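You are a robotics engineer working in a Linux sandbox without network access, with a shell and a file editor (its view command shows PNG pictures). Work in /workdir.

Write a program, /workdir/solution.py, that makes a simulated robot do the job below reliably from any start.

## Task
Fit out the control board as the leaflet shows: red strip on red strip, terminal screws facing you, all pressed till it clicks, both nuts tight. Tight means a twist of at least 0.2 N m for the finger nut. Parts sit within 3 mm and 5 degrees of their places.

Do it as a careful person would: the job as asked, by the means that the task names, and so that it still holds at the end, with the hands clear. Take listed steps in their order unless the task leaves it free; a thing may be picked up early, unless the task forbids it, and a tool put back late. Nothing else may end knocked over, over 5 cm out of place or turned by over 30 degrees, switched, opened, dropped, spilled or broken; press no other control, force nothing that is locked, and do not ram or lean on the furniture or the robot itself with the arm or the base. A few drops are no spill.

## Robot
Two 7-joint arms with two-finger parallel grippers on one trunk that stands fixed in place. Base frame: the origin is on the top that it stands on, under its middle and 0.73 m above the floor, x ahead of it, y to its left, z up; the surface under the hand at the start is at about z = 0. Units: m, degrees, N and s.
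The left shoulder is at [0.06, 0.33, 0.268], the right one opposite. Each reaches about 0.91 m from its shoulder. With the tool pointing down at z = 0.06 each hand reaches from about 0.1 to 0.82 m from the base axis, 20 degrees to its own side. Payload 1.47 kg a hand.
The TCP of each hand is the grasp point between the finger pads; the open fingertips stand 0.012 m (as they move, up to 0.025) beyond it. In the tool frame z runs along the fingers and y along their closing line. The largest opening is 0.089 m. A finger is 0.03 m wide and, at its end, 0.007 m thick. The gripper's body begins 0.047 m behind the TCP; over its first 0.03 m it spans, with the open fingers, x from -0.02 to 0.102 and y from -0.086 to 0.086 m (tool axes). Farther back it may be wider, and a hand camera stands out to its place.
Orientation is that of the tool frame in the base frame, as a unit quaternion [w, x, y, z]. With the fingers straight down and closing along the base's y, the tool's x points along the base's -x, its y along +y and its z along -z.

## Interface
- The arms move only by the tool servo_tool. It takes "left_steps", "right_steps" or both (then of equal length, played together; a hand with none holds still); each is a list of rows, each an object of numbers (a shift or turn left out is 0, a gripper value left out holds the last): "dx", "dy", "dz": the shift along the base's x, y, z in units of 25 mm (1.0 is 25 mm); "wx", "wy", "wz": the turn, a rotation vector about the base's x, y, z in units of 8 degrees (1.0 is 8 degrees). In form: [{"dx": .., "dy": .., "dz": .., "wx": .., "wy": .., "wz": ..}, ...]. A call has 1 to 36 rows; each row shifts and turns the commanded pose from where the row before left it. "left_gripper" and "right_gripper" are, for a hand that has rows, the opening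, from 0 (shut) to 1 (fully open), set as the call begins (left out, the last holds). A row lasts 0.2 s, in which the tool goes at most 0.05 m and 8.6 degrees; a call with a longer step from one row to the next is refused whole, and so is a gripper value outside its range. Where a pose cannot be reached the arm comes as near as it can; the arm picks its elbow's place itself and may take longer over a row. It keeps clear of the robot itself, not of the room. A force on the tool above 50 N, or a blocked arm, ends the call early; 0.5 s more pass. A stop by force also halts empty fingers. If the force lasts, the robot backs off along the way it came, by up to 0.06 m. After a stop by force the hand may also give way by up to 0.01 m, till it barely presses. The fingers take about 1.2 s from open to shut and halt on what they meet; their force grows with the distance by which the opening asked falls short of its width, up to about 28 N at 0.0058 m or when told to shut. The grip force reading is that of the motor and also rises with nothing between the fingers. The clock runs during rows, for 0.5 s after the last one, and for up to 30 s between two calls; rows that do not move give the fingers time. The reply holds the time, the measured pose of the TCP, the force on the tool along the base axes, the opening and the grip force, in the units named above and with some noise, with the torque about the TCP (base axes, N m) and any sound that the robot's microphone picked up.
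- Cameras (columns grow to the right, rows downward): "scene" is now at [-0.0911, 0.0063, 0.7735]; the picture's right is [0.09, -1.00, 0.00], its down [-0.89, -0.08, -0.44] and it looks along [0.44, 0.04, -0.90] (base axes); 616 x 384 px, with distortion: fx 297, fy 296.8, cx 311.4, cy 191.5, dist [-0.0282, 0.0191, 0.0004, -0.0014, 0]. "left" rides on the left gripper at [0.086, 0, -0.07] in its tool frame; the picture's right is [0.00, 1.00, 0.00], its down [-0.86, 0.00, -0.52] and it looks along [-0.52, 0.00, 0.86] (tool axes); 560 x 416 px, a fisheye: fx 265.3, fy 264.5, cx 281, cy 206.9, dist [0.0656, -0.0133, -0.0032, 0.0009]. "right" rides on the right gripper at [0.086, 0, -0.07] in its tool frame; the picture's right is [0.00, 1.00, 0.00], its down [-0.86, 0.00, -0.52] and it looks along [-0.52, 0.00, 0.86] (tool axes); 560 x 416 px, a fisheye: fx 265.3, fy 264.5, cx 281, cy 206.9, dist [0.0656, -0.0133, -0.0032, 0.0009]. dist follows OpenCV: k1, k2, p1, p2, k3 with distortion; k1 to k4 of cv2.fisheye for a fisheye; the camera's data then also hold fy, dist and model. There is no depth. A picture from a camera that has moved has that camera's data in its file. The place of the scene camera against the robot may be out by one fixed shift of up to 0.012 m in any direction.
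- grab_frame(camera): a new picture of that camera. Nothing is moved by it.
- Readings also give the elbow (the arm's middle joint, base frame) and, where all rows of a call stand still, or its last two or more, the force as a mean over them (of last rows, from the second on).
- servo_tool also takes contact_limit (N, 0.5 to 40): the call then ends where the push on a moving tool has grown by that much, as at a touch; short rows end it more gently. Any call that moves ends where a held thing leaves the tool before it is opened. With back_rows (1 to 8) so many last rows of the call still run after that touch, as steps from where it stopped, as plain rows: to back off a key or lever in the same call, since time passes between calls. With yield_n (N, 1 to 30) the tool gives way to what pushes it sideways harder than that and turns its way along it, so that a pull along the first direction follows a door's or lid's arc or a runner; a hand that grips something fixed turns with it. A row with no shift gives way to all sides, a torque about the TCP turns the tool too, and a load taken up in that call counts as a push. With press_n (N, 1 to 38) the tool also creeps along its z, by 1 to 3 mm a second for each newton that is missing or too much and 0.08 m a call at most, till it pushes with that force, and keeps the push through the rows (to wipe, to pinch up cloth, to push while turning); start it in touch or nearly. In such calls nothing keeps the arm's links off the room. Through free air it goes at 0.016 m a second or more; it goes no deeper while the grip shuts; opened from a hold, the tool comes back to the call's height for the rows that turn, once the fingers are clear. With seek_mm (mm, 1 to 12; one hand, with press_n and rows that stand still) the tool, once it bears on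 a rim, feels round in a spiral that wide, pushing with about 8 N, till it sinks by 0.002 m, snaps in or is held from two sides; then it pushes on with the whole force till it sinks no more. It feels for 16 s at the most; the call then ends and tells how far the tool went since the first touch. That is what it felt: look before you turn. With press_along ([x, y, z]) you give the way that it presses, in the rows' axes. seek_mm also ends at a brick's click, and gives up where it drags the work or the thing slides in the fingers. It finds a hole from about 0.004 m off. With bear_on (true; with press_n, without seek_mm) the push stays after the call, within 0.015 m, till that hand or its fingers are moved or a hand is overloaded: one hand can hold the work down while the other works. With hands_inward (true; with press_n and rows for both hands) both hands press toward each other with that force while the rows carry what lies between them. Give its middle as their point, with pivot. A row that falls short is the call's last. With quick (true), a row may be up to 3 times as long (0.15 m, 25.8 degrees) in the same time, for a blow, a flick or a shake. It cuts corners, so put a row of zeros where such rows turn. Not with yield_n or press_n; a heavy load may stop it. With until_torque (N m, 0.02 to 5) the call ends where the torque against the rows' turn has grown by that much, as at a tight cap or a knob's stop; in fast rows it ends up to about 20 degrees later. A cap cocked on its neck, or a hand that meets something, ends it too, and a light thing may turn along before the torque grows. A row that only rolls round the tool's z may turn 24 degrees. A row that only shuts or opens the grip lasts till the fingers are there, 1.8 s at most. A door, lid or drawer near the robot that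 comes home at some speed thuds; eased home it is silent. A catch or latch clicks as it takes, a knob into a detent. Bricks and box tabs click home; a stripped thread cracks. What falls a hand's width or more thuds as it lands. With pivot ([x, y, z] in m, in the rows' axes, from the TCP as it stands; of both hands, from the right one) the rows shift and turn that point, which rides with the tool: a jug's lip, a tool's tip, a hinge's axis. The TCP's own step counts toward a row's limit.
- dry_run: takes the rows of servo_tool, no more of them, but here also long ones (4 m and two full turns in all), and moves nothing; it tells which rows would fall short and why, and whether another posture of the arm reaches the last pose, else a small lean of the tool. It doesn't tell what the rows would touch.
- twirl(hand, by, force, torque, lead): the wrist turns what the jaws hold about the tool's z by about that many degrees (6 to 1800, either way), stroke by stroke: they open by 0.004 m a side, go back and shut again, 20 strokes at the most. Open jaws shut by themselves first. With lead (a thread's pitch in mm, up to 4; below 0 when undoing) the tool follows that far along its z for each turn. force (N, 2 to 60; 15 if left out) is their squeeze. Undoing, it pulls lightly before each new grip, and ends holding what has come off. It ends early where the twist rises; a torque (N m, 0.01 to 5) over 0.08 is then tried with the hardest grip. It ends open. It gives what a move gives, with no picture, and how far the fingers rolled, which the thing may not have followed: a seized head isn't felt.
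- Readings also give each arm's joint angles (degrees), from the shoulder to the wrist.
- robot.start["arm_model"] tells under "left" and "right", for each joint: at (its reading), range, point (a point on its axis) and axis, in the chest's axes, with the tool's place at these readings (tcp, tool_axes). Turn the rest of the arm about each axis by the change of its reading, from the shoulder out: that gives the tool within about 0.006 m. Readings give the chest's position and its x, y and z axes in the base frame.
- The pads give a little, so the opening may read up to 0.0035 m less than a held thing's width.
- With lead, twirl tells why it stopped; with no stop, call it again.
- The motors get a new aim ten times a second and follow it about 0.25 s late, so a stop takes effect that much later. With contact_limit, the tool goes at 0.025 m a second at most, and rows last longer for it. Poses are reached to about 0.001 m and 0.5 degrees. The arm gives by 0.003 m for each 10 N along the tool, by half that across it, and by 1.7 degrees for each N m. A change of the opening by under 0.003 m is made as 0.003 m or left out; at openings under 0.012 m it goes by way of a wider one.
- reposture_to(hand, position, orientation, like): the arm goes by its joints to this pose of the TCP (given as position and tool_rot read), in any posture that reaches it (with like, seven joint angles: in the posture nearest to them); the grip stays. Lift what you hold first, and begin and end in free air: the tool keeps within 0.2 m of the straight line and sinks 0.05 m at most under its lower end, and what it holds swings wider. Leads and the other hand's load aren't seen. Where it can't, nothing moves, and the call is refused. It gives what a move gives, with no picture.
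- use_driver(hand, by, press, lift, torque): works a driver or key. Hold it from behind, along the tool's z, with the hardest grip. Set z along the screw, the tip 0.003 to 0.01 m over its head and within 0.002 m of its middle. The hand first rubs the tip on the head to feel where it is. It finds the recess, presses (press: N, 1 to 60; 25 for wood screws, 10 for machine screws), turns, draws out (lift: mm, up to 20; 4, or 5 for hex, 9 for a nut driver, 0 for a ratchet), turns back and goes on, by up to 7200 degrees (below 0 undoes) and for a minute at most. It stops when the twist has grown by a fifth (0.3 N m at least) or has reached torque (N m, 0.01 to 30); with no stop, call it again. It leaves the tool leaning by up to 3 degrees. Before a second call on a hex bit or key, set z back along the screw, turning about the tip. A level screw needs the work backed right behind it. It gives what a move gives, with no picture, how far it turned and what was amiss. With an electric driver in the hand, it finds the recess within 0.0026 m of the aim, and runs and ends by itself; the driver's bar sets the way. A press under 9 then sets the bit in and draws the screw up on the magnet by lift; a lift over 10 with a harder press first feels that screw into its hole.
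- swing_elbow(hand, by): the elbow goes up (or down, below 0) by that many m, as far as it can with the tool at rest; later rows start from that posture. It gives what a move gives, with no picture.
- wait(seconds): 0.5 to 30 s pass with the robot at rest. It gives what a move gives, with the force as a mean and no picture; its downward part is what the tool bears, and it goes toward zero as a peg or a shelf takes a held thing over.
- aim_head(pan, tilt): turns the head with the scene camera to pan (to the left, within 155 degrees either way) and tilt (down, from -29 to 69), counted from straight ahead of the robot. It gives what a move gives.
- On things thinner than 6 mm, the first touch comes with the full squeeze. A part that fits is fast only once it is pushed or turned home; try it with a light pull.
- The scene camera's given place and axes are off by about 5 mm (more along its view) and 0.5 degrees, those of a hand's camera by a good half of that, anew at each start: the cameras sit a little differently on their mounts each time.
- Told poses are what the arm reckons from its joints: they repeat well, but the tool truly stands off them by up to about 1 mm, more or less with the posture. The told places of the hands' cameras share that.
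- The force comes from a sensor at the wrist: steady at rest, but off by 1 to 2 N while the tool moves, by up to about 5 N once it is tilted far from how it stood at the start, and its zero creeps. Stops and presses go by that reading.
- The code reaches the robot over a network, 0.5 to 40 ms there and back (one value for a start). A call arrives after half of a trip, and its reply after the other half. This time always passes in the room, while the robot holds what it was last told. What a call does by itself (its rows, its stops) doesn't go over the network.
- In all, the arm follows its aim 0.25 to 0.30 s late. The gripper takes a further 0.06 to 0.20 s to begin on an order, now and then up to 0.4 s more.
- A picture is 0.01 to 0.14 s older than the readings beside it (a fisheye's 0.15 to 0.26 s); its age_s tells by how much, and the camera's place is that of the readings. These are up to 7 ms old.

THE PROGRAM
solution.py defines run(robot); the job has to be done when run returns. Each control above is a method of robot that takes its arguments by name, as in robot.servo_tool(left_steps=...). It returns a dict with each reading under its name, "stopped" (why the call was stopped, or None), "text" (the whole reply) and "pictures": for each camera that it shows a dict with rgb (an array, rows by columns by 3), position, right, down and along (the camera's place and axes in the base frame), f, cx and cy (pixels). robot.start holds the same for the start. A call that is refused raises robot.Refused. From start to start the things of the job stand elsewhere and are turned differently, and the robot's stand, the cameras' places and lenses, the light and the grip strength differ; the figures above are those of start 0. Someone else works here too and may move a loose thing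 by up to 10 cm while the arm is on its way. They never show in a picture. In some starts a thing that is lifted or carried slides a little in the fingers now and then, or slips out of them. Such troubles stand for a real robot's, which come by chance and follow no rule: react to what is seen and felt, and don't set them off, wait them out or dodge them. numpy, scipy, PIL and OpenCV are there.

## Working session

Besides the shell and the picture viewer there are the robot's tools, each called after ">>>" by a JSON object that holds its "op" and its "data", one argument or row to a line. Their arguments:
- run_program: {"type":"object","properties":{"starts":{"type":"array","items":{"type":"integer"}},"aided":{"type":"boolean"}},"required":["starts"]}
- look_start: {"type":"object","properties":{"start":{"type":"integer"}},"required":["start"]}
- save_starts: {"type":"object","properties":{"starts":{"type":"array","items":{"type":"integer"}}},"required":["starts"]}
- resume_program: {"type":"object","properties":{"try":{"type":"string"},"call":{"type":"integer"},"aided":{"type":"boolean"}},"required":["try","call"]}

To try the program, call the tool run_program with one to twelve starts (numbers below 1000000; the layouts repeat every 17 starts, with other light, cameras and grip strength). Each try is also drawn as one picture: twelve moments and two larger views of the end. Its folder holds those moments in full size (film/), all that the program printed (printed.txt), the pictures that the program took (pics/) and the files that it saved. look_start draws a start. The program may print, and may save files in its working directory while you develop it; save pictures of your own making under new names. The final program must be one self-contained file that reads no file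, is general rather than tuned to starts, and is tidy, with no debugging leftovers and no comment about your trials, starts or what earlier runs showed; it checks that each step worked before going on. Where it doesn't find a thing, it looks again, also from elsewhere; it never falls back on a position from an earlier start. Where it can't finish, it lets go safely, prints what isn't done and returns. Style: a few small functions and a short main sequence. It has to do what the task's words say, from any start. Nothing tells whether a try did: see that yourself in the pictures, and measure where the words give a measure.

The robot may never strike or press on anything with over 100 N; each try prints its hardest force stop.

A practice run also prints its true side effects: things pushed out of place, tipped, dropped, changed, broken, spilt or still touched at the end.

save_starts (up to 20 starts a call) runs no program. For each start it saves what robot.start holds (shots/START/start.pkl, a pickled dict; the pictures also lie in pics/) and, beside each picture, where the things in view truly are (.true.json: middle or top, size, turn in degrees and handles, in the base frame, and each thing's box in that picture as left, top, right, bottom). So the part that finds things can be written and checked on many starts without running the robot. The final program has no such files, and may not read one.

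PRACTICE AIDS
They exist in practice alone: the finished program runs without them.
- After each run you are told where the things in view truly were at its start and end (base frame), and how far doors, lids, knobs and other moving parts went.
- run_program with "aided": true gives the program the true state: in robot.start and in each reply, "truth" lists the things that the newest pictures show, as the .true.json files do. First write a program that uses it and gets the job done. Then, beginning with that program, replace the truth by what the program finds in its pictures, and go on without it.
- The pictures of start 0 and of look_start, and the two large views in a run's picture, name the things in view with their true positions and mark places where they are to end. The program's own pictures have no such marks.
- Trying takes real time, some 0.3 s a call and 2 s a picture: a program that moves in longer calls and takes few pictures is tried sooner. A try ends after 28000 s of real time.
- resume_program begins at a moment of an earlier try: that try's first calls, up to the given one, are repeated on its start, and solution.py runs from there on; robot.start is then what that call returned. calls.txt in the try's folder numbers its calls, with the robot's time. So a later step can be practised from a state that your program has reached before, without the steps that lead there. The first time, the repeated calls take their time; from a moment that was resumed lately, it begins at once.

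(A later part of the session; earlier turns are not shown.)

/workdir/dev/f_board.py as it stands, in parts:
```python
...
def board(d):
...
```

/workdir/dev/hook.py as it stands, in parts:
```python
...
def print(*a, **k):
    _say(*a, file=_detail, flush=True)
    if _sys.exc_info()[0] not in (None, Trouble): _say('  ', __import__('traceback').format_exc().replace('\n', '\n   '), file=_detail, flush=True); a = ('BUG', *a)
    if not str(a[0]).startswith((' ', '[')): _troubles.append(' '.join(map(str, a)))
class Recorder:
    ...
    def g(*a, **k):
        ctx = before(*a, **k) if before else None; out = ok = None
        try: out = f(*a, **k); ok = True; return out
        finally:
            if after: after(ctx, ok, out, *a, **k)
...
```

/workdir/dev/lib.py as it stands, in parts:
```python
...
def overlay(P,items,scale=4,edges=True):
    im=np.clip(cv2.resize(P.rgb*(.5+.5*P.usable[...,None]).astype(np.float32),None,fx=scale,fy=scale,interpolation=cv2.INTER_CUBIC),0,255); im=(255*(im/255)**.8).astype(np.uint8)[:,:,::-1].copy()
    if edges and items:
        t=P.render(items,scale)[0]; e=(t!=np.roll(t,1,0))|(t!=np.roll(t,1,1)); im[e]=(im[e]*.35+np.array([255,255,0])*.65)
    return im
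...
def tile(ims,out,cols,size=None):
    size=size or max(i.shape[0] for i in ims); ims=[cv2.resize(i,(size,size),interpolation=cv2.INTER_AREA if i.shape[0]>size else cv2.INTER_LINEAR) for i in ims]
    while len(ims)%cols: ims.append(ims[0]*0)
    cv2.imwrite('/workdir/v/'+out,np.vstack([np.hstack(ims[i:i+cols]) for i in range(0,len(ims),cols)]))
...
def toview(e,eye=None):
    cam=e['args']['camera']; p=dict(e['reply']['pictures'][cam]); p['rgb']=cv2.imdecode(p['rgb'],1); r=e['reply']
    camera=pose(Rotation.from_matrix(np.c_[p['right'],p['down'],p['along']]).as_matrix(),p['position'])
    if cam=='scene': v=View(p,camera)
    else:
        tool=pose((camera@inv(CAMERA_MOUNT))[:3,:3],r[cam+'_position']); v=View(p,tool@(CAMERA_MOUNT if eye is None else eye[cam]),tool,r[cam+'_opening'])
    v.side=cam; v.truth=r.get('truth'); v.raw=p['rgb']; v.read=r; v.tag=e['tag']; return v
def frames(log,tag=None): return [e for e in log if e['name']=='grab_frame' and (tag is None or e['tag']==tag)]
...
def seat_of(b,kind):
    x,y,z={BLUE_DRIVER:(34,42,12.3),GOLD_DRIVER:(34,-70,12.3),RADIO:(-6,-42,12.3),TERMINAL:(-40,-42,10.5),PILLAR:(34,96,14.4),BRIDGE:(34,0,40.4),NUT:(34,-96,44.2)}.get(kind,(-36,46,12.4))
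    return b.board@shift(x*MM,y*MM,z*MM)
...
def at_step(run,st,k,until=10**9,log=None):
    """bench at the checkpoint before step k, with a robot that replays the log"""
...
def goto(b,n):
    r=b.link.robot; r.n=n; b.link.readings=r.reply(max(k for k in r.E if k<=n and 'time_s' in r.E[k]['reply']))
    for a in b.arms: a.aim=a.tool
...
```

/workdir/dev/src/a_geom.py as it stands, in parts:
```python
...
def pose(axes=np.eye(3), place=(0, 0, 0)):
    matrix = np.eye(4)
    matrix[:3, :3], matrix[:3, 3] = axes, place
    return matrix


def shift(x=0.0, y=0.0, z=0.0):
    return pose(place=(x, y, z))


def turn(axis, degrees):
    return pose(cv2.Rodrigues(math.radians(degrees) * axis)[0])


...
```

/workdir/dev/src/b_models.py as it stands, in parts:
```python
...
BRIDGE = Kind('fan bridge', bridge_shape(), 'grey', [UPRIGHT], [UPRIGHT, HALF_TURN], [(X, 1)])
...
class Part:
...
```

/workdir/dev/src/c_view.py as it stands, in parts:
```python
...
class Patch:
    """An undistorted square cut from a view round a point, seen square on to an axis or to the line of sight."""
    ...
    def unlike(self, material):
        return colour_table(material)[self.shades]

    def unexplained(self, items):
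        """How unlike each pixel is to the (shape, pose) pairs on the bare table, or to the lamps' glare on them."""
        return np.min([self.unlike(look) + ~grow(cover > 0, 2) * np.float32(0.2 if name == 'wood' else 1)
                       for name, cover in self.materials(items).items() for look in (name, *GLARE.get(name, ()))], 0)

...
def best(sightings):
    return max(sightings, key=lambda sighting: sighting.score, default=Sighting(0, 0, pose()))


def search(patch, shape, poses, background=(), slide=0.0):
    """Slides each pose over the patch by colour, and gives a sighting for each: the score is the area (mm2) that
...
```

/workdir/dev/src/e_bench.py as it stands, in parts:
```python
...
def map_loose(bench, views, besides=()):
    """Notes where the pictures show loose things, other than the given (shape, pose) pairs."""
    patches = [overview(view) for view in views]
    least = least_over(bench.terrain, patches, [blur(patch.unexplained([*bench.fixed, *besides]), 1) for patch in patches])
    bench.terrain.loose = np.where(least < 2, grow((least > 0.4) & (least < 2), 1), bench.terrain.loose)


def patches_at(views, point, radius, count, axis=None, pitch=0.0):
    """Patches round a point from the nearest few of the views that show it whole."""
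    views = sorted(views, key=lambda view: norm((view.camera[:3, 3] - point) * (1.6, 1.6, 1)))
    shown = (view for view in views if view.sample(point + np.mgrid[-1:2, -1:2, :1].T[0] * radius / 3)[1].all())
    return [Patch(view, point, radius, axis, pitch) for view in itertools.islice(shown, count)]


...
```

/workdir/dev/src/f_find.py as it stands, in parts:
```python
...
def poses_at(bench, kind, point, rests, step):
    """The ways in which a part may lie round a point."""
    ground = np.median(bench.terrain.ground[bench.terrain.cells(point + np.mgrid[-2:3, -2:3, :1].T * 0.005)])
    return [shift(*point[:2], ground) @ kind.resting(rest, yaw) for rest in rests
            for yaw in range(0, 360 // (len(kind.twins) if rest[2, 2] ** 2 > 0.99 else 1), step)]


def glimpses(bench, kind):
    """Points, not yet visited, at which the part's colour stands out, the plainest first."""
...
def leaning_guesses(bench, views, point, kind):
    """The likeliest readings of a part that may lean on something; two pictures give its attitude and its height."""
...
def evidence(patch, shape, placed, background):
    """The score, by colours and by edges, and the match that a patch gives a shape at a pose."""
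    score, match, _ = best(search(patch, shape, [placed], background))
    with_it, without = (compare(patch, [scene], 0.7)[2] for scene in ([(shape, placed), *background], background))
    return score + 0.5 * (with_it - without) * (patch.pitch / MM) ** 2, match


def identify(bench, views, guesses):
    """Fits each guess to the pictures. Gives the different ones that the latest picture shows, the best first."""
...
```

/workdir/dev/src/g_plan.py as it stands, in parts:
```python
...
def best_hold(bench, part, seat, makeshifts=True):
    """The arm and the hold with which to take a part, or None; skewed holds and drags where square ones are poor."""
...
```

```bash
cd /workdir/dev; cat calls.py; cat drops.py; cat why.py; python3 calls.py 024 19 1152 1168 x 2>&1 | cut -c1-260
```

```text
from lib import *
log=readlog(int(sys.argv[1]),sys.argv[2]); a,b=int(sys.argv[3]),int(sys.argv[4])
for e in log:
    if e['name']!='note' and a<=e['n']<=b:
        r=e['reply']; A=e['args']; sd=A.get('hand') or A.get('camera') or ('left' if 'left_steps' in A else 'right')
        st=[s for s in e['stack'] if s not in('call','servo','<module>','run','_run_code','_run_module_code','run_path','picture','_run_module_as_main')]
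        if 'refused' in r: print(e['n'],e['name'],r); continue
        if sd=='scene' or 'time_s' not in r: continue
        print(e['n'],f"{r['time_s']:.1f}",sd[0],'<'.join(st[:3]),len(A.get(sd+'_steps',[])),(np.array(r[sd+'_position'])*1000).round(1),np.round(r.get(sd+'_mean force',r[sd+'_ft_force']),1),round(r[sd+'_opening']*1000,1),(r.get('stopped') or '')[:40],r.get('sound',''))
        if len(sys.argv)>5: print(r['text'])
from lib import *
# every loss of a held part: in which call, where the hand was, where the part was found
for folder in sorted(f for r in sys.argv[1:] for f in glob.glob(f'/workdir/runs/{int(r):03d}_start*')):
    run,st=int(folder.split('/')[-1][:3]),int(folder.split('start')[-1]); log=[e for e in readlog(run,st) if e['name']!='note' and 'time_s' in e['reply'] and e['name']!='grab_frame']
    last={}
    for i in range(1,len(log)):
        e,p=log[i],log[i-1]; r,q=e['reply'],p['reply']
        for sd in('left','right'):
            if q[sd+'_grip_force']>8 and q[sd+'_opening']>.002 and r[sd+'_opening']<.002 and e['name']!='twirl' or ('left the tool' in (r.get('stopped') or '') and sd in r['stopped']):
                if last.get(sd,-9)>i-3: continue
                last[sd]=i
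                stk=[s for s in e['stack'] if s in('take','hand_over','line_up','set_down','enter','press_home','slide_home','gauge','swing_to','feel_to','glide')]
                t0=max(k for k in range(i) if 'squeeze' in log[k]['stack'])
                print(run,st,e['n'],sd[0],'<'.join(stk),'w',round(q[sd+'_opening']*1000,1),'dt %.1f'%(r['time_s']-q['time_s']),'held %.0f'%(r['time_s']-log[t0]['reply']['time_s']),np.round(np.array(q[sd+'_position'])*1000).astype(int),np.round(np.array(r[sd+'_position'])*1000).astype(int),[l[6:30] for l in r['text'].splitlines() if l.startswith('heard')])
from lib import *
import collections
def why(arm,tool):
    j=arm.posture(tool)
    if j is None: return 'ik'
    pts=arm.bulk(j); c=pts[:,2]-arm.terrain.grown[9][arm.terrain.cells(pts)]
    if c.min()<.004: k=c.argmin(); return ('palm' if k<len(PALM_POINTS) else 'link')+('-strange' if pts[k,0]>.3 else '-base')
    if arm.gap_to(j,arm.other.parked)<.005: return 'gap'
    return 'ok'
for a in sys.argv[1:]:
    run,st,k,*xy=a.split(':'); b=at_step(int(run),int(st),int(k)); step=LEAFLET[int(k)]
    try: persist(b,step,2 if not xy else int(xy[0]))
    except (Trouble,Halt) as t: print(t)
    part=[p for p in b.parts if p.kind is step.kind][0]; print(part.middle,part.pose[2,:3])
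    C=collections.Counter()
    for skew in (0,15,-15,30,-30,45):
        for h in side_holds(b.terrain,part,skew):
            for arm in b.arms: C[arm.side[0],why(arm,h.tool),why(arm,shift(z=STANDOFF)@h.tool)]+=1
    print(C); terrain_pic(b,f'ter_{st}.png',[part.middle])
1152 1912.8 l press<press_home<g 6 [300.7 -24.2  48.8] [-1.5  2.6 17.5] 12.5  
time_s: 1912.8
left_position: [0.3007, -0.0242, 0.0488]
left_tool_rot: [0.0, 0.706, 0.708, 0.001]
left_ft_force: [-0.6, 1.6, 19.1]
left_mean force: [-1.47, 2.62, 17.53]
left_wrist_torque: [-0.17, -0.02, -0.03]
left_opening: 0.0125
left_grip_force: 28.1
left_joint angles: [60.5, 10.8, -4.6, 137.6, 1.5, 31.7, 144.8]
left_elbow: [0.1161, 0.2399, 0.546]
right_position: [0.3167, -0.2332, 0.1333]
right_tool_rot: [0.247, -0.491, 0.726, 0.413]
right_ft_force: [-1.5, -0.3, -0.4]
right_mean force: [-1.48, -0.38, -0.3]
right_wrist_torque: [0.08, -0.16, -0.18]
right_opening: 0.0888
right_grip_force: 0.1
right_joint angles: [-12.2, -12.4, -6.9, 159.5, 53.4, 72.9, 57.4]
right_elbow: [0.0469, -0.334, 0.565]
left joints allow a turn about the tool's z of: [360.0, -30.0]
chest position: [-0.0001, 0.0002, 0.268]
chest axes: [[1.0, 0.0, 0.0002], [0.0, 1.0, 0.0], [-0.0002, 0.0, 1.0]]
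head pan, tilt: [-0.1, 59.9]
heard: snap
1153 1914.6 l press<press_home<g 6 [300.8 -24.1  48.8] [ 1.4 -1.   4.1] 12.5  
time_s: 1914.6
left_position: [0.3008, -0.0241, 0.0488]
left_tool_rot: [0.0, 0.707, 0.707, 0.001]
left_ft_force: [-0.4, 3.2, 2.0]
left_mean force: [1.45, -0.95, 4.14]
left_wrist_torque: [-0.18, -0.05, 0.0]
left_opening: 0.0125
left_grip_force: 27.8
left_joint angles: [60.5, 10.7, -4.5, 137.6, 1.5, 31.6, 144.7]
left_elbow: [0.1161, 0.2399, 0.546]
right_position: [0.3168, -0.2332, 0.1332]
right_tool_rot: [0.247, -0.491, 0.726, 0.413]
right_ft_force: [-1.5, -0.4, -0.3]
right_mean force: [-1.52, -0.42, -0.34]
right_wrist_torque: [0.08, -0.16, -0.18]
right_opening: 0.0888
right_grip_force: 0.1
right_joint angles: [-12.2, -12.4, -6.9, 159.5, 53.4, 72.9, 57.4]
right_elbow: [0.0469, -0.334, 0.565]
left joints allow a turn about the tool's z of: [360.0, -30.0]
chest position: [-0.0001, 0.0002, 0.268]
chest axes: [[1.0, 0.0, 0.0], [0.0, 1.0, 0.0], [0.0, 0.0, 1.0]]
head pan, tilt: [-0.1, 59.9]
1154 1915.6 l set_opening<let_go<fit_part 1 [300.6 -24.4  48.7] [-0.3  1.8  0.7] 18.5  
time_s: 1915.6
left_position: [0.3006, -0.0244, 0.0487]
left_tool_rot: [0.0, 0.707, 0.707, 0.001]
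left_ft_force: [-0.2, 1.2, 0.3]
left_mean force: [-0.28, 1.77, 0.69]
left_wrist_torque: [-0.18, -0.02, 0.03]
left_opening: 0.0185
left_grip_force: 0.1
left_joint angles: [60.5, 10.8, -4.5, 137.6, 1.5, 31.6, 144.8]
left_elbow: [0.1161, 0.2399, 0.546]
right_position: [0.3168, -0.2332, 0.1332]
right_tool_rot: [0.247, -0.491, 0.726, 0.413]
right_ft_force: [-1.6, -0.4, -0.2]
right_mean force: [-1.5, -0.38, -0.3]
right_wrist_torque: [0.07, -0.17, -0.19]
right_opening: 0.0888
right_grip_force: 0.0
right_joint angles: [-12.2, -12.4, -6.9, 159.5, 53.4, 72.9, 57.4]
right_elbow: [0.0469, -0.334, 0.565]
left joints allow a turn about the tool's z of: [360.0, -30.0]
chest position: [-0.0001, 0.0002, 0.268]
chest axes: [[1.0, 0.0, 0.0], [0.0, 1.0, 0.0], [0.0, 0.0, 1.0]]
head pan, tilt: [-0.1, 59.9]
1155 1917.0 l move<glide<let_go 4 [299.9 -24.9  93.2] [-0.5  1.3  0.5] 18.5  
time_s: 1917.0
left_position: [0.2999, -0.0249, 0.0932]
left_tool_rot: [0.001, 0.707, 0.707, 0.0]
left_ft_force: [-0.5, 1.3, 0.5]
left_wrist_torque: [-0.19, -0.06, 0.02]
left_opening: 0.0185
left_grip_force: 0.1
left_joint angles: [60.4, 4.5, -4.5, 136.3, 0.4, 39.1, 145.6]
left_elbow: [0.101, 0.267, 0.5559]
right_position: [0.3168, -0.2332, 0.1332]
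right_tool_rot: [0.247, -0.491, 0.726, 0.413]
right_ft_force: [-1.6, -0.3, -0.3]
right_wrist_torque: [0.08, -0.17, -0.2]
right_opening: 0.0888
right_grip_force: 0.1
right_joint angles: [-12.2, -12.4, -6.9, 159.5, 53.4, 72.9, 57.4]
right_elbow: [0.0469, -0.334, 0.565]
left joints allow a turn about the tool's z of: [320.0, -30.0]
chest position: [-0.0001, 0.0002, 0.268]
chest axes: [[1.0, 0.0, 0.0], [0.0, 1.0, 0.0], [0.0, 0.0, 1.0]]
head pan, tilt: [-0.1, 59.9]
1156 1920.3 l swing_to<_swing_to<travel 0 [340.8 103.   66.6] [-0.6  1.   0.6] 18.5  
time_s: 1920.3
left_position: [0.3408, 0.103, 0.0666]
left_tool_rot: [0.001, 0.706, 0.708, 0.0]
left_ft_force: [-0.6, 1.0, 0.6]
left_wrist_torque: [-0.15, -0.08, 0.02]
left_opening: 0.0185
left_grip_force: 0.1
left_joint angles: [50.5, -2.9, -11.7, 151.0, -1.2, 31.8, 129.9]
left_elbow: [0.091, 0.309, 0.563]
right_position: [0.3168, -0.2329, 0.1332]
right_tool_rot: [0.247, -0.491, 0.726, 0.413]
right_ft_force: [-1.5, -0.4, -0.2]
right_wrist_torque: [0.06, -0.15, -0.17]
right_opening: 0.0888
right_grip_force: 0.0
right_joint angles: [-12.1, -12.4, -6.9, 159.5, 53.4, 72.9, 57.4]
right_elbow: [0.0469, -0.334, 0.565]
chest position: [-0.0001, 0.0002, 0.268]
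chest axes: [[1.0, 0.0001, 0.0], [-0.0001, 1.0, 0.0], [0.0, 0.0, 1.0]]
head pan, tilt: [-0.1, 59.9]
1157 1922.5 l move<glide<close_view 3 [341.2 102.8  66.2] [-1.8  0.9 -0.2] 88.8  
time_s: 1922.5
left_position: [0.3412, 0.1028, 0.0662]
left_tool_rot: [-0.001, 0.708, 0.706, 0.0]
left_ft_force: [-0.3, 1.1, 0.4]
left_mean force: [-1.83, 0.93, -0.19]
left_wrist_torque: [-0.17, -0.04, 0.02]
left_opening: 0.0888
left_grip_force: 0.0
left_joint angles: [50.5, -2.6, -11.6, 150.7, -1.0, 32.1, 129.6]
left_elbow: [0.092, 0.3071, 0.5628]
right_position: [0.3168, -0.2332, 0.1332]
right_tool_rot: [0.247, -0.491, 0.726, 0.413]
right_ft_force: [-1.4, -0.4, -0.4]
right_mean force: [-1.52, -0.35, -0.29]
right_wrist_torque: [0.08, -0.15, -0.17]
right_opening: 0.0888
right_grip_force: 0.0
right_joint angles: [-12.2, -12.4, -6.9, 159.5, 53.4, 72.9, 57.4]
right_elbow: [0.0469, -0.334, 0.565]
left joints allow a turn about the tool's z of: [300.0, -40.0]
chest position: [-0.0001, 0.0002, 0.268]
chest axes: [[1.0, 0.0, 0.0], [0.0, 1.0, 0.0], [0.0, 0.0, 1.0]]
head pan, tilt: [-0.1, 59.9]
1158 1922.5 l look<close_view<study 0 [341.2 102.8  66.2] [-1.8  0.9 -0.2] 88.8  
taken
1159 1928.2 l set_opening<aim<fetch 1 [350.5 102.6  69.7] [10.4  3.2  0.7] 52.8  
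time_s: 1928.2
left_position: [0.3505, 0.1026, 0.0697]
left_tool_rot: [0.009, 0.704, 0.71, 0.006]
left_ft_force: [15.3, 4.1, 1.3]
left_mean force: [10.39, 3.2, 0.73]
left_wrist_torque: [-0.11, -0.41, -0.11]
left_opening: 0.0528
left_grip_force: 8.1
left_joint angles: [50.1, -2.6, -12.0, 150.1, -2.2, 31.4, 130.4]
left_elbow: [0.093, 0.3082, 0.563]
right_position: [0.3168, -0.2332, 0.1332]
right_tool_rot: [0.247, -0.491, 0.726, 0.413]
right_ft_force: [-1.5, -0.4, -0.2]
right_mean force: [-1.53, -0.39, -0.22]
right_wrist_torque: [0.06, -0.16, -0.17]
right_opening: 0.0888
right_grip_force: 0.1
right_joint angles: [-12.2, -12.4, -6.9, 159.5, 53.4, 72.9, 57.4]
right_elbow: [0.0469, -0.334, 0.565]
left joints allow a turn about the tool's z of: [300.0, -40.0]
chest position: [-0.0001, 0.0002, 0.268]
chest axes: [[1.0, 0.0, 0.0], [0.0, 1.0, 0.0], [0.0, 0.0, 1.0]]
head pan, tilt: [-0.1, 59.9]
1160 1929.2 l move<glide<travel 2 [350.2 103.4  71.4] [-0.5  1.2  0.3] 61.1 stopped in row 2 (left hand): the force  
time_s: 1929.2
left_position: [0.3502, 0.1034, 0.0714]
left_tool_rot: [0.009, 0.709, 0.705, -0.002]
left_ft_force: [-0.5, 1.2, 0.3]
left_wrist_torque: [-0.18, -0.05, 0.03]
left_opening: 0.0611
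left_grip_force: 0.2
left_joint angles: [49.9, -3.0, -12.1, 150.2, -0.6, 31.6, 127.9]
left_elbow: [0.0919, 0.309, 0.5629]
right_position: [0.3167, -0.2331, 0.1332]
right_tool_rot: [0.247, -0.491, 0.726, 0.413]
right_ft_force: [-1.5, -0.7, -0.3]
right_wrist_torque: [0.1, -0.16, -0.17]
right_opening: 0.0888
right_grip_force: 0.1
right_joint angles: [-12.2, -12.4, -6.9, 159.5, 53.4, 72.9, 57.4]
right_elbow: [0.0469, -0.334, 0.565]
left joints allow a turn about the tool's z of: [300.0, -40.0]
chest position: [-0.0001, 0.0002, 0.268]
chest axes: [[1.0, 0.0, 0.0], [0.0, 1.0, 0.0], [0.0, 0.0, 1.0]]
head pan, tilt: [-0.1, 59.9]
stops so far: 1, the hardest at 50 N
stopped in row 2 (left hand): the force on the tool passed its limit at 50 N (the readings are from after the stop); the commanded pose is now the measured one
1161 1930.7 r empty_hands<persist<g 0 [ 316.8 -233.2  133.2] [-1.5 -0.4 -0.2] 88.8  
time_s: 1930.7
left_position: [0.3511, 0.1031, 0.0712]
left_tool_rot: [0.009, 0.709, 0.705, -0.002]
left_ft_force: [-0.4, 1.2, 0.3]
left_mean force: [-0.37, 1.24, 0.47]
left_wrist_torque: [-0.18, -0.05, 0.03]
left_opening: 0.0528
left_grip_force: 0.0
left_joint angles: [49.8, -2.8, -12.2, 150.1, -0.5, 31.6, 127.7]
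left_elbow: [0.0919, 0.309, 0.5629]
right_position: [0.3168, -0.2332, 0.1332]
right_tool_rot: [0.247, -0.491, 0.726, 0.413]
right_ft_force: [-1.6, -0.5, -0.2]
right_mean force: [-1.5, -0.45, -0.19]
right_wrist_torque: [0.07, -0.17, -0.19]
right_opening: 0.0888
right_grip_force: 0.0
right_joint angles: [-12.2, -12.4, -6.9, 159.5, 53.4, 72.9, 57.4]
right_elbow: [0.0469, -0.334, 0.565]
chest position: [-0.0001, 0.0002, 0.268]
chest axes: [[1.0, 0.0, 0.0], [0.0, 1.0, 0.0], [0.0, 0.0, 1.0]]
head pan, tilt: [-0.1, 59.9]
stops so far: 1, the hardest at 50 N
1162 1931.9 l move<glide<travel 1 [350.7 103.5  86.2] [-0.8  0.9  0.7] 52.8  
time_s: 1931.9
left_position: [0.3507, 0.1035, 0.0862]
left_tool_rot: [0.009, 0.709, 0.705, -0.002]
left_ft_force: [-0.8, 0.9, 0.7]
left_wrist_torque: [-0.13, -0.11, 0.02]
left_opening: 0.0528
left_grip_force: 0.2
left_joint angles: [49.5, -5.4, -11.9, 149.6, -1.4, 34.7, 128.4]
left_elbow: [0.0831, 0.3192, 0.5649]
right_position: [0.3168, -0.2332, 0.1332]
right_tool_rot: [0.247, -0.491, 0.726, 0.413]
right_ft_force: [-1.5, -0.4, -0.2]
right_wrist_torque: [0.07, -0.15, -0.17]
right_opening: 0.0888
right_grip_force: 0.1
right_joint angles: [-12.2, -12.4, -7.0, 159.5, 53.4, 72.9, 57.4]
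right_elbow: [0.0469, -0.334, 0.565]
left joints allow a turn about the tool's z of: [310.0, -50.0]
chest position: [-0.0001, 0.0002, 0.268]
chest axes: [[1.0, 0.0, 0.0], [0.0, 1.0, 0.0], [0.0, 0.0, 1.0]]
head pan, tilt: [-0.1, 59.9]
stops so far: 1, the hardest at 50 N
1163 1935.2 l swing_to<_swing_to<travel 0 [270.  580.2 330.3] [-0.2  1.4  0.2] 52.8  
time_s: 1935.2
left_position: [0.27, 0.5802, 0.3303]
left_tool_rot: [0.001, 0.907, 0.422, -0.001]
left_ft_force: [-0.2, 1.4, 0.2]
left_wrist_torque: [-0.21, -0.02, 0.03]
left_opening: 0.0528
left_grip_force: 0.1
left_joint angles: [-50.9, -29.5, 0.7, 127.6, 0.4, 82.1, -0.4]
left_elbow: [-0.0021, 0.2532, 0.549]
right_position: [0.3168, -0.2332, 0.1332]
right_tool_rot: [0.247, -0.491, 0.726, 0.413]
right_ft_force: [-1.4, -0.5, -0.2]
right_wrist_torque: [0.08, -0.15, -0.16]
right_opening: 0.0888
right_grip_force: 0.1
right_joint angles: [-12.2, -12.4, -6.9, 159.5, 53.4, 72.9, 57.4]
right_elbow: [0.0469, -0.334, 0.565]
chest position: [-0.0001, 0.0002, 0.268]
chest axes: [[1.0, 0.0001, 0.0], [-0.0001, 1.0, 0.0], [0.0, 0.0, 1.0]]
head pan, tilt: [-0.1, 59.9]
stops so far: 1, the hardest at 50 N
1164 1939.0 r swing_to<_swing_to<travel 0 [371.8 121.1  66.7] [-0.6 -0.7 -0.5] 88.8  
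time_s: 1939.0
left_position: [0.27, 0.5801, 0.3302]
left_tool_rot: [0.001, 0.907, 0.422, -0.002]
left_ft_force: [-0.1, 1.6, 0.1]
left_wrist_torque: [-0.23, 0.0, 0.03]
left_opening: 0.0528
left_grip_force: 0.0
left_joint angles: [-50.9, -29.5, 0.7, 127.6, 0.3, 82.2, -0.4]
left_elbow: [-0.0021, 0.2532, 0.549]
right_position: [0.3718, 0.1211, 0.0667]
right_tool_rot: [0.001, 0.258, 0.966, 0.001]
right_ft_force: [-0.6, -0.7, -0.5]
right_wrist_torque: [0.12, -0.13, 0.02]
right_opening: 0.0888
right_grip_force: 0.0
right_joint angles: [55.1, 26.7, 0.3, 109.4, -0.3, 43.9, -94.5]
right_elbow: [0.162, -0.1829, 0.5061]
chest position: [-0.0001, 0.0002, 0.268]
chest axes: [[1.0, 0.0001, 0.0], [-0.0001, 1.0, 0.0], [0.0, 0.0, 1.0]]
head pan, tilt: [-0.1, 59.9]
stops so far: 1, the hardest at 50 N
1165 1940.2 r move<glide<close_view 3 [371.8 121.   66.7] [-0.8 -0.7 -0.5] 88.8  
time_s: 1940.2
left_position: [0.2701, 0.58, 0.3302]
left_tool_rot: [0.001, 0.907, 0.422, -0.002]
left_ft_force: [-0.1, 1.3, 0.3]
left_mean force: [-0.12, 1.4, 0.38]
left_wrist_torque: [-0.21, -0.01, 0.03]
left_opening: 0.0528
left_grip_force: 0.0
left_joint angles: [-50.8, -29.5, 0.7, 127.6, 0.3, 82.2, -0.4]
left_elbow: [-0.0021, 0.2532, 0.549]
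right_position: [0.3718, 0.121, 0.0667]
right_tool_rot: [0.0, 0.26, 0.966, 0.001]
right_ft_force: [-0.8, -0.8, -0.5]
right_mean force: [-0.81, -0.66, -0.49]
right_wrist_torque: [0.14, -0.16, 0.02]
right_opening: 0.0888
right_grip_force: 0.0
right_joint angles: [55.0, 26.7, 0.3, 109.4, -0.3, 43.8, -94.4]
right_elbow: [0.162, -0.184, 0.506]
right joints allow a turn about the tool's z of: [300.0, -120.0]
chest position: [-0.0001, 0.0002, 0.268]
chest axes: [[1.0, 0.0, 0.0], [0.0, 1.0, 0.0], [0.0, 0.0, 1.0]]
head pan, tilt: [-0.1, 59.9]
stops so far: 1, the hardest at 50 N
1166 1940.2 r look<close_view<study 0 [371.8 121.   66.7] [-0.8 -0.7 -0.5] 88.8  
taken
1167 1946.4 l set_opening<aim<fetch 1 [270.1 580.  330.2] [-0.2  1.4  0.4] 49.5  
time_s: 1946.4
left_position: [0.2701, 0.58, 0.3302]
left_tool_rot: [0.001, 0.907, 0.422, -0.002]
left_ft_force: [-0.3, 1.3, 0.5]
left_mean force: [-0.17, 1.41, 0.39]
left_wrist_torque: [-0.2, -0.03, 0.03]
left_opening: 0.0495
left_grip_force: 0.0
left_joint angles: [-50.9, -29.5, 0.7, 127.6, 0.3, 82.1, -0.4]
left_elbow: [-0.0021, 0.2532, 0.549]
right_position: [0.3718, 0.1211, 0.0667]
right_tool_rot: [0.0, 0.26, 0.966, 0.001]
right_ft_force: [-0.7, -0.6, -0.5]
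right_mean force: [-0.82, -0.65, -0.46]
right_wrist_torque: [0.12, -0.14, 0.02]
right_opening: 0.0888
right_grip_force: 0.0
right_joint angles: [55.0, 26.7, 0.3, 109.4, -0.3, 43.8, -94.4]
right_elbow: [0.162, -0.184, 0.506]
left joints allow a turn about the tool's z of: [250.0, -250.0]
chest position: [-0.0001, 0.0002, 0.268]
chest axes: [[1.0, 0.0, 0.0], [0.0, 1.0, 0.0], [0.0, 0.0, 1.0]]
head pan, tilt: [-0.1, 59.9]
stops so far: 1, the hardest at 50 N
1168 1948.5 r move<glide<travel 7 [371.9 120.9 247.2] [-0.9 -0.4 -0.7] 88.8  
time_s: 1948.5
left_position: [0.2701, 0.58, 0.3302]
left_tool_rot: [0.001, 0.907, 0.422, -0.002]
left_ft_force: [-0.1, 1.4, 0.4]
left_wrist_torque: [-0.21, -0.01, 0.03]
left_opening: 0.0495
left_grip_force: 0.0
left_joint angles: [-50.8, -29.5, 0.7, 127.6, 0.3, 82.1, -0.4]
left_elbow: [-0.0021, 0.2532, 0.549]
right_position: [0.3719, 0.1209, 0.2472]
right_tool_rot: [0.001, 0.26, 0.965, 0.002]
right_ft_force: [-0.9, -0.4, -0.7]
right_wrist_torque: [0.08, -0.17, 0.01]
right_opening: 0.0888
right_grip_force: 0.1
right_joint angles: [53.2, 14.3, 2.4, 95.8, -0.7, 69.7, -94.0]
right_elbow: [0.132, -0.23, 0.5389]
right joints allow a turn about the tool's z of: [280.0, -80.0]
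chest position: [-0.0001, 0.0002, 0.268]
chest axes: [[1.0, 0.0, 0.0], [0.0, 1.0, 0.0], [0.0, 0.0, 1.0]]
head pan, tilt: [-0.1, 59.9]
stops so far: 1, the hardest at 50 N
```

View /workdir/runs/024_start21/film.png

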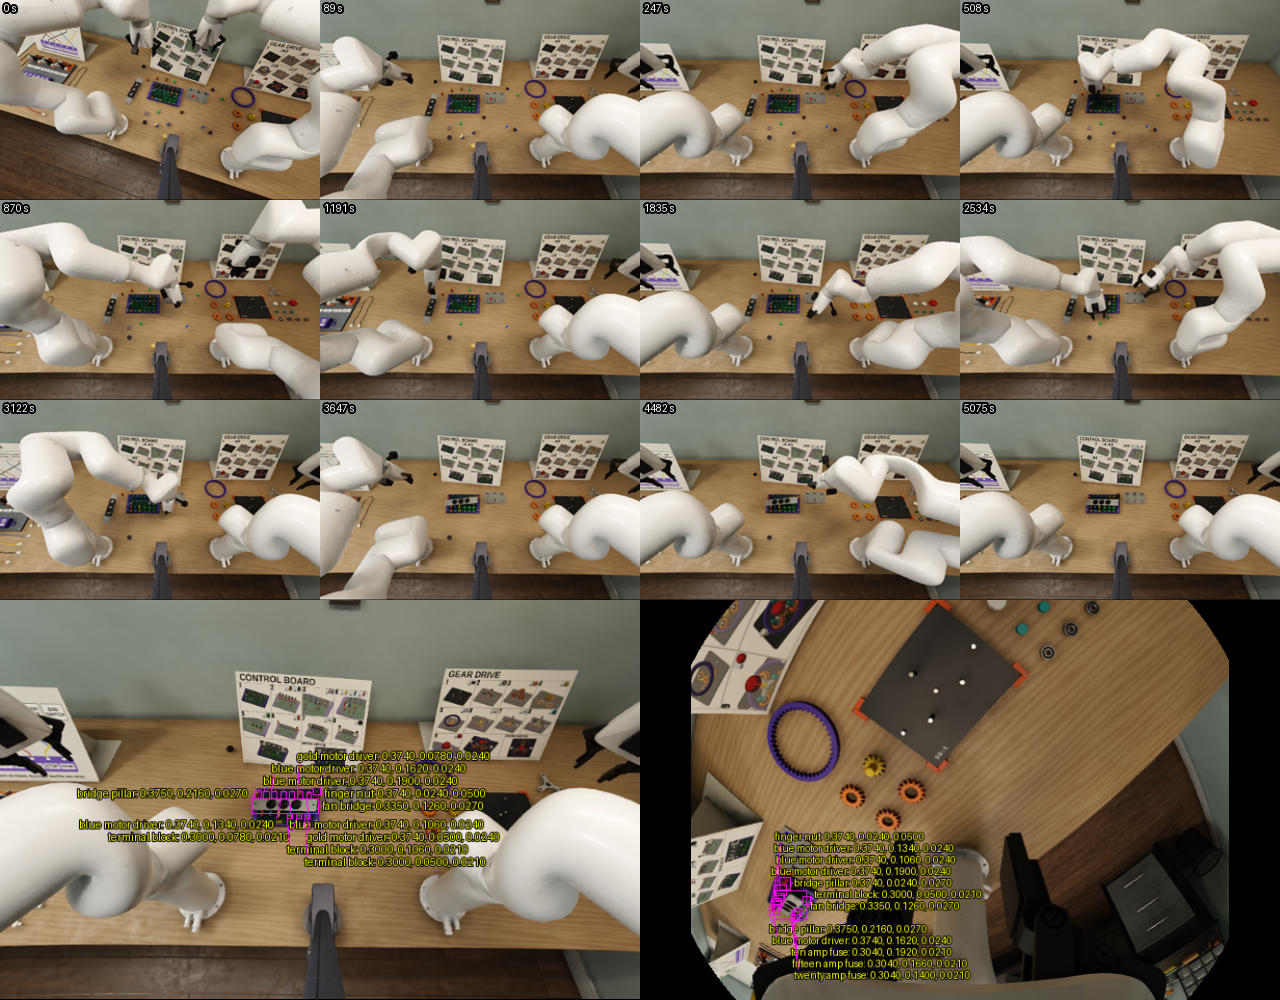

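```bash
cd /workdir/dev; cat lib.py; awk '/\[s15\]/,/\[s16\]/' ../runs/024_start21/detail.txt | cut -c1-170 | head -60;  awk '/\[s15\]/,/\[s16\]/' ../runs/024_start19/detail.txt | cut -c1-170 | head -60
```

```text
import pickle,time,glob,os,sys,json
for _f in sorted(glob.glob('/workdir/dev/src/*.py')): exec(compile(open(_f).read(),_f,'exec'))
np.set_printoptions(precision=3,suppress=True,linewidth=200); cv2.setNumThreads(1)
class FakeRobot:
    Refused=Exception
    def __init__(s,start): s.start=start
def fake(s=0):
    link=Link(FakeRobot(pickle.load(open(f'/workdir/shots/{s}/start.pkl','rb')))); t=Terrain(); L,R=Arm(link,'left',t),Arm(link,'right',t); L.other,R.other=R,L; return L,R
def overlay(P,items,scale=4,edges=True):
    im=np.clip(cv2.resize(P.rgb*(.5+.5*P.usable[...,None]).astype(np.float32),None,fx=scale,fy=scale,interpolation=cv2.INTER_CUBIC),0,255); im=(255*(im/255)**.8).astype(np.uint8)[:,:,::-1].copy()
    if edges and items:
        t=P.render(items,scale)[0]; e=(t!=np.roll(t,1,0))|(t!=np.roll(t,1,1)); im[e]=(im[e]*.35+np.array([255,255,0])*.65)
    return im
def label(im,t,size=None):
    if size: im=cv2.resize(im,(size,size),interpolation=cv2.INTER_AREA if im.shape[0]>size else cv2.INTER_LINEAR)
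    for i,l in enumerate(t.split('\n')):
        cv2.putText(im,l,(3,14+15*i),0,.45,(0,0,0),3); cv2.putText(im,l,(3,14+15*i),0,.45,(255,255,255),1)
    return im
def tile(ims,out,cols,size=None):
    size=size or max(i.shape[0] for i in ims); ims=[cv2.resize(i,(size,size),interpolation=cv2.INTER_AREA if i.shape[0]>size else cv2.INTER_LINEAR) for i in ims]
    while len(ims)%cols: ims.append(ims[0]*0)
    cv2.imwrite('/workdir/v/'+out,np.vstack([np.hstack(ims[i:i+cols]) for i in range(0,len(ims),cols)]))
def readlog(run,start="*"):
    f=open(glob.glob(f'/workdir/runs/{run:03d}_start{start}/log.pkl')[0],'rb'); out=[]
    while True:
        try: out.append(pickle.load(f))
        except Exception: return out
        e=out[-1]
        if e['name']=='grab_frame' and 'refused' not in e['reply']: e['reply']={**last,**e['reply']}
        elif e['name']!='note' and 'time_s' in e['reply']: last=e['reply']
def toview(e,eye=None):
    cam=e['args']['camera']; p=dict(e['reply']['pictures'][cam]); p['rgb']=cv2.imdecode(p['rgb'],1); r=e['reply']
    camera=pose(Rotation.from_matrix(np.c_[p['right'],p['down'],p['along']]).as_matrix(),p['position'])
    if cam=='scene': v=View(p,camera)
    else:
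        tool=pose((camera@inv(CAMERA_MOUNT))[:3,:3],r[cam+'_position']); v=View(p,tool@(CAMERA_MOUNT if eye is None else eye[cam]),tool,r[cam+'_opening'])
    v.side=cam; v.truth=r.get('truth'); v.raw=p['rgb']; v.read=r; v.tag=e['tag']; return v
def frames(log,tag=None): return [e for e in log if e['name']=='grab_frame' and (tag is None or e['tag']==tag)]
def calib(run,st):
    f=f'/workdir/v/cal_{run}_{st}.pkl'
    if os.path.exists(f): return pickle.load(open(f,'rb'))
    log=readlog(run,st); board=[e for e in log if e['name']=='note' and e['what']=='board'][0]['data']['pose']; eye={}
    for sd in ('right','left'):
        V=[toview(e) for e in frames(log,'cal') if e['args']['camera']==sd]; t=time.time()
        eye[sd],board=calibrate(V,board); print(st,sd,offset(pose(),eye[sd]@inv(CAMERA_MOUNT)),board[:2,3]*1000,round(bearing(board[:,0]),2),round(time.time()-t))
    pickle.dump((eye,board),open(f,'wb')); return eye,board
NAMES={'blue motor driver':BLUE_DRIVER,'gold motor driver':GOLD_DRIVER,'radio module':RADIO,'ten amp fuse':FUSES[0],'fifteen amp fuse':FUSES[1],'twenty amp fuse':FUSES[2],'terminal block':TERMINAL,'bridge pillar':PILLAR,'fan bridge':BRIDGE,'finger nut':NUT}
RUNS=[(8,3),(8,5),(8,12)]+[(9,s) for s in (1,2,4,7,9,10,13,14,15)]
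def offline(run,st,mapit=True):
    eye,board=calib(run,st); log=readlog(run,st); b=Bench(FakeRobot(log[0]['reply'])); b.board=board; b.fitted=[(BOARD,pose())]; b.redraw(); b.log=log; b.eye=eye
    for a in b.arms:
        a.eye=eye[a.side]; j=a.posture(a.home); r=b.link.readings; r[a.side+'_joint angles']=j; r[a.side+'_position']=a.home[:3,3]; r[a.side+'_tool_rot']=np.roll(Rotation.from_matrix(a.home[:3,:3]).as_quat(),1)
    b.views=[toview(e,eye) for e in frames(log,'survey')]
    b.truth={}
    for v in b.views:
        for t in v.truth or []: b.truth[t['name'],tuple(t['centre'])]=t
    b.truth=list(b.truth.values())
    if mapit: find_tray(b); map_strange(b); map_loose(b,b.views)
    return b
def truepose(t):
    kind=NAMES[t['name']]; y=t['yaw']
    r,a={BLUE_DRIVER:(0,90),GOLD_DRIVER:(0,90),RADIO:(0,90),BRIDGE:(0,90),TERMINAL:(0,90)}.get(kind,(0,-90))
    pl=kind.resting(kind.rests[r],y+a); return shift(*(np.array(t['centre'])-carry(pl,kind.shape.middle))[:2],.004*(t['centre'][2]-carry(pl,kind.shape.middle)[2]>.003))@pl
def seat_of(b,kind):
    x,y,z={BLUE_DRIVER:(34,42,12.3),GOLD_DRIVER:(34,-70,12.3),RADIO:(-6,-42,12.3),TERMINAL:(-40,-42,10.5),PILLAR:(34,96,14.4),BRIDGE:(34,0,40.4),NUT:(34,-96,44.2)}.get(kind,(-36,46,12.4))
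    return b.board@shift(x*MM,y*MM,z*MM)
KN={k.name:k for k in KINDS}
def gauge_cases(run,st):
    log=readlog(run,st); out=[]
    for i,e in enumerate(log):
        if e['name']=='note' and e['what']=='gauge':
            d=e['data']; fr=[x for x in log[i-2:i] if x['name']=='grab_frame']
            if len(fr)<2: continue
            tool=d['hands'][0][0]; c=carry(tool@d['grip'],KN[d['kind']].shape.middle)
            T=[t for x in fr for t in x['reply'].get('truth') or [] if norm(np.array(t['centre'])-c)<.015]
            out.append(dict(id=f'{run}:{st}:{e["n"]}',frames=fr,truth=T[0] if T else None,second='gauge' in [x.get('what') for x in log[i-10:i]],**d))
    return out
import zlib
class Halt(BaseException): pass
class Replayer:
    class Refused(Exception): pass
    def __init__(s,log,n,until):
        s.E={e['n']:e for e in log if e['name']!='note'}; s.n=n; s.until=until; s.start=s.reply(max(k for k in s.E if k<=n and 'time_s' in s.E[k]['reply']))
    def reply(s,n):
        r=dict(s.E[n]['reply']); r['pictures']={k:{**p,'rgb':cv2.imdecode(p['rgb'],1)} for k,p in r.get('pictures',{}).items()}; return r
    def __getattr__(s,name):
        def call(**a):
            s.n+=1
            if s.n>s.until or s.n not in s.E or s.E[s.n]['name']!=name: raise Halt(f'{s.n} {name} {s.E.get(s.n,{}).get("name")}')
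            if 'refused' in s.E[s.n]['reply']: raise s.Refused(s.E[s.n]['reply']['refused'])
            return s.reply(s.n)
        return call
_NAMED = {**{k.name: k for k in KINDS}, **{k.name + '.s': k.shape for k in KINDS}, 'BOARD': BOARD, 'TRAY': TRAY}
def at_step(run,st,k,until=10**9,log=None):
    """bench at the checkpoint before step k, with a robot that replays the log"""
    folder=f'/workdir/runs/{run:03d}_start{st}'; d=pickle.loads(zlib.decompress(open(f'{folder}/cp_s{k}.pkl','rb').read())); log=log or readlog(run,st)
    b=Bench(Replayer(log,d['n'],until)); b.log=log
    b.board,b.visited,b.misses=d['board'],d['visited'],d['misses']
    b.fitted,b.scenery=([(_NAMED[s],p) for s,p in d[x]] for x in('fitted','scenery')); b.parts=[Part(_NAMED[x],p) for x,p in d['parts']]
    b.redraw(); b.terrain.set_strange(d['strange']); b.terrain.loose=d['loose']
    for a,(eye,load) in zip(b.arms,d['arms']): a.eye=eye
    if 'rng' in d: b.chance.bit_generator.state=d['rng']
    for a,aim in zip(b.arms,d.get('aims',())): a.aim=aim
    for v in pickle.loads(zlib.decompress(open(f'{folder}/{d["views"]}','rb').read())):
        w=View.__new__(View); w.__dict__.update(v); w.rgb=w.rgb.astype(np.float32); b.views.append(w)
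    return b
def goto(b,n):
    r=b.link.robot; r.n=n; b.link.readings=r.reply(max(k for k in r.E if k<=n and 'time_s' in r.E[k]['reply']))
    for a in b.arms: a.aim=a.tool
def locals_of(name):
    tb=sys.exc_info()[2]; out=None
    while tb:
        if tb.tb_frame.f_code.co_name==name: out=tb.tb_frame.f_locals
        tb=tb.tb_next
    return out
def terrain_pic(b,out,marks=()):
    t=b.terrain; im=np.uint8(np.dstack([np.clip(t.known*4000,0,255),t.loose*255,np.clip(t.strange*1500,0,255)]))
    for p in marks: c=t.cells(np.asarray(p)); cv2.circle(im,(int(c[1]),int(c[0])),6,(255,255,255),2)
    cv2.imwrite('/workdir/v/'+out,cv2.resize(im[::-1,::-1][150:,100:-100],None,fx=.7,fy=.7,interpolation=cv2.INTER_AREA))
[s15] call 1683 t=3261 real=4901 cpu=862
   study 1686 fan bridge [313. 327.   7.] views 1 [('fan br', 9360, 0.88)]
   take 1690 fan bridge [309. 327.   7.] left fit pitch 0
   track 1700 [-0.2  0.7 -0.1] match 0.74
   DROP 1701 fan bridge [365. 130.  99.]
fan bridge: TEST drop
   study 1742 fan bridge [-15. 281.   7.] views 1 []
fan bridge: the right hand fell short: out of reach
   study 1786 fan bridge [-15. 280.   7.] views 1 []
   study 1826 fan bridge [ -30. -277.    7.] views 2 []
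   study 1893 fan bridge [  -1. -279.    7.] views 1 [('fan br', 588, 0.36)]
fan bridge: no hand can get hold of the fan bridge
   study 2044 fan bridge [ -43. -369.    7.] views 1 [('fan br', 252, 0.41)]
fan bridge: no hand can get hold of the fan bridge
   study 2047 fan bridge [ -43. -369.    7.] views 1 []
   study 2098 fan bridge [ -55. -291.    7.] views 2 []
fan bridge: no loose fan bridge is to be found
   study 2239 fan bridge [ 660. -141.    7.] views 1 [('fan br', 565, 0.49)]
fan bridge: no hand can get hold of the fan bridge
   study 2242 fan bridge [ 660. -141.    7.] views 1 []
   study 2245 fan bridge [-38. 343.   7.] views 1 []
   study 2284 fan bridge [679. 283.   7.] views 1 [('fan br', 3626, 0.57)]
fan bridge: no hand can get hold of the fan bridge
GAVE UP 7 attempts at the fan bridge have failed
[s16] call 2285 t=4273 real=6140 cpu=991
[s15] call 1278 t=2154 real=3388 cpu=381
   study 1281 fan bridge [378. 216.   7.] views 1 [('fan br', 8550, 0.86)]
   take 1286 fan bridge [374. 216.   7.] right fit pitch 0
   DROP 1292 fan bridge [383.  74.  94.]
fan bridge: TEST drop
   study 1334 fan bridge [429.  52.   7.] views 2 [('fan br', 16724, 0.86)]
   take 1338 fan bridge [428.  60.  12.] right move pitch 0
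fan bridge: the right fingers shut to 0.0 mm, not to 44.8 mm
   study 1350 fan bridge [428.  60.  13.] views 2 [('fan br', 15264, 0.84), ('fan br', 3057, 0.56)]
   drag 1354 fan bridge [429.  61.   8.] right
   study 1368 fan bridge [435.  39.   8.] views 2 [('fan br', 15898, 0.84)]
   drag 1372 fan bridge [441.  18.   7.] left
   study 1382 fan bridge [-15. 279.   7.] views 1 []
   study 1425 fan bridge [453.  59.   7.] views 2 [('fan br', 15918, 0.85)]
   drag 1429 fan bridge [456.  61.   7.] left
   study 1442 fan bridge [456.  39.   7.] views 2 [('fan br', 14892, 0.79)]
   take 1446 fan bridge [455.  20.   7.] right fit pitch 0
   track 1454 [ 1.2 -0.2  0.1] match 0.78
   enter 1454 right ok pecks 1 [0.1 0.4 7.9] tool[0.5 0.1] F[-1. -1. -0.] o43.9
   finish 1457 ok calls 3 [-0.2 -0.9 -0.2] tool[-0.9 -0.2] F[-1. -0.  1.] o43.9
[s16] call 1462 t=2665 real=4412 cpu=907
```

```bash
cd /workdir/dev; export OMP_NUM_THREADS=1 OPENBLAS_NUM_THREADS=1; cp -r src old/src_run24
cat > t_br.py <<'E'
from lib import *
b=at_step(24,21,15); eye={a.side:a.eye for a in b.arms}
V=[toview(e,eye) for e in frames(b.log) if 1702<e['n']<1741 and 'survey' in e['stack']]
print(len(V)); b.views=V; b.visited=[]; b.parts=[]; goto(b,1739); map_loose(b,V)
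t=time.time(); print([p.round(3) for p in glimpses(b,BRIDGE)],time.time()-t)
kind=BRIDGE; radius=kind.shape.radius; point=b.board[:3,3]
poses=poses_at(b,kind,point,kind.rests,10)
P=patches_at(V,point,radius*1.7+.008,2,Z,radius/16)
res=[best(search(p,kind.shape,poses,b.fixed,radius*.7)) for p in P]; print([(r.score,r.match,r.pose[:3,3]) for r in res])
pt=Part(kind,res[0].pose).middle
views=[p.view for p in patches_at(V,pt,.12,2)]
t=time.time(); G=identify(b,views,leaning_guesses(b,views,pt,kind)); print(time.time()-t,[(g.score,g.match,g.middle,g.pose[2,:3]) for g in G])
part=G[0]
tile([overlay(Patch(v,part.middle,.14),[part.item]) for v in views],'br.png',2,500)
map_loose(b,views,[part.item])
t=time.time(); plan=best_hold(b,part,seat_of(b,BRIDGE)); print(time.time()-t,plan and (plan[0].side,plan[1]))
pickle.dump(part.pose,open('/workdir/v/brpose.pkl','wb'))
E
python3 t_br.py
```

```text
10
[array([ 0.57 , -0.14 ,  0.004]), array([-0.058,  0.215,  0.004]), array([0.596, 0.316, 0.004]), array([0.331, 0.   , 0.004]), array([-0.025,  0.35 ,  0.004]), array([0.349, 0.234, 0.004]), array([ 0.574, -0.388,  0.004]), array([0.004, 0.513, 0.004]), array([ 0.068, -0.381,  0.004]), array([-0.027,  0.047,  0.004]), array([0.116, 0.185, 0.004])] 0.8195059299468994
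[(np.float64(-2109.933262255517), np.float32(0.6543117), array([0.362, 0.138, 0.01 ])), (np.float64(-1867.841218977876), np.float32(0.66071695), array([0.343, 0.141, 0.01 ]))]
95.26140785217285 []Traceback (most recent call last):
  File "/workdir/dev/t_br.py", line 13, in <module>
    part=G[0]
         ~^^^
IndexError: list index out of range
```

```bash
cd /workdir/dev; export OMP_NUM_THREADS=1 OPENBLAS_NUM_THREADS=1
cat > t_br2.py <<'E'
from lib import *
b=at_step(24,21,15); eye={a.side:a.eye for a in b.arms}
V=[toview(e,eye) for e in frames(b.log) if 1702<e['n']<1741 and 'survey' in e['stack']]
b.views=V; kind=BRIDGE; radius=kind.shape.radius; point=b.board[:3,3]
true=shift(.335,.126,.0205)@turn(Z,-5)
P=patches_at(V,point,.13,2,Z,.001)
ims=[]
for p in P:
    ims+=[overlay(p,[(kind.shape,true)],2),np.uint8(np.dstack([p.unexplained(b.fixed)]*3).clip(0,1)*255),np.uint8(np.dstack([p.unlike('grey')]*3).clip(0,1)*255)]
    print(evidence(p,kind.shape,true,b.fixed), best(search(p,kind.shape,[true],b.fixed,.02))[:2])
tile(ims,'br.png',3,400)
E
python3 t_br2.py
```

```text
(np.float64(-2785.8806802222252), np.float32(0.5304751)) (np.float32(-1087.4191), np.float32(0.643756))
(np.float64(-1599.4615080998528), np.float32(0.53077036)) (np.float32(-1538.1978), np.float32(0.5646496))
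```

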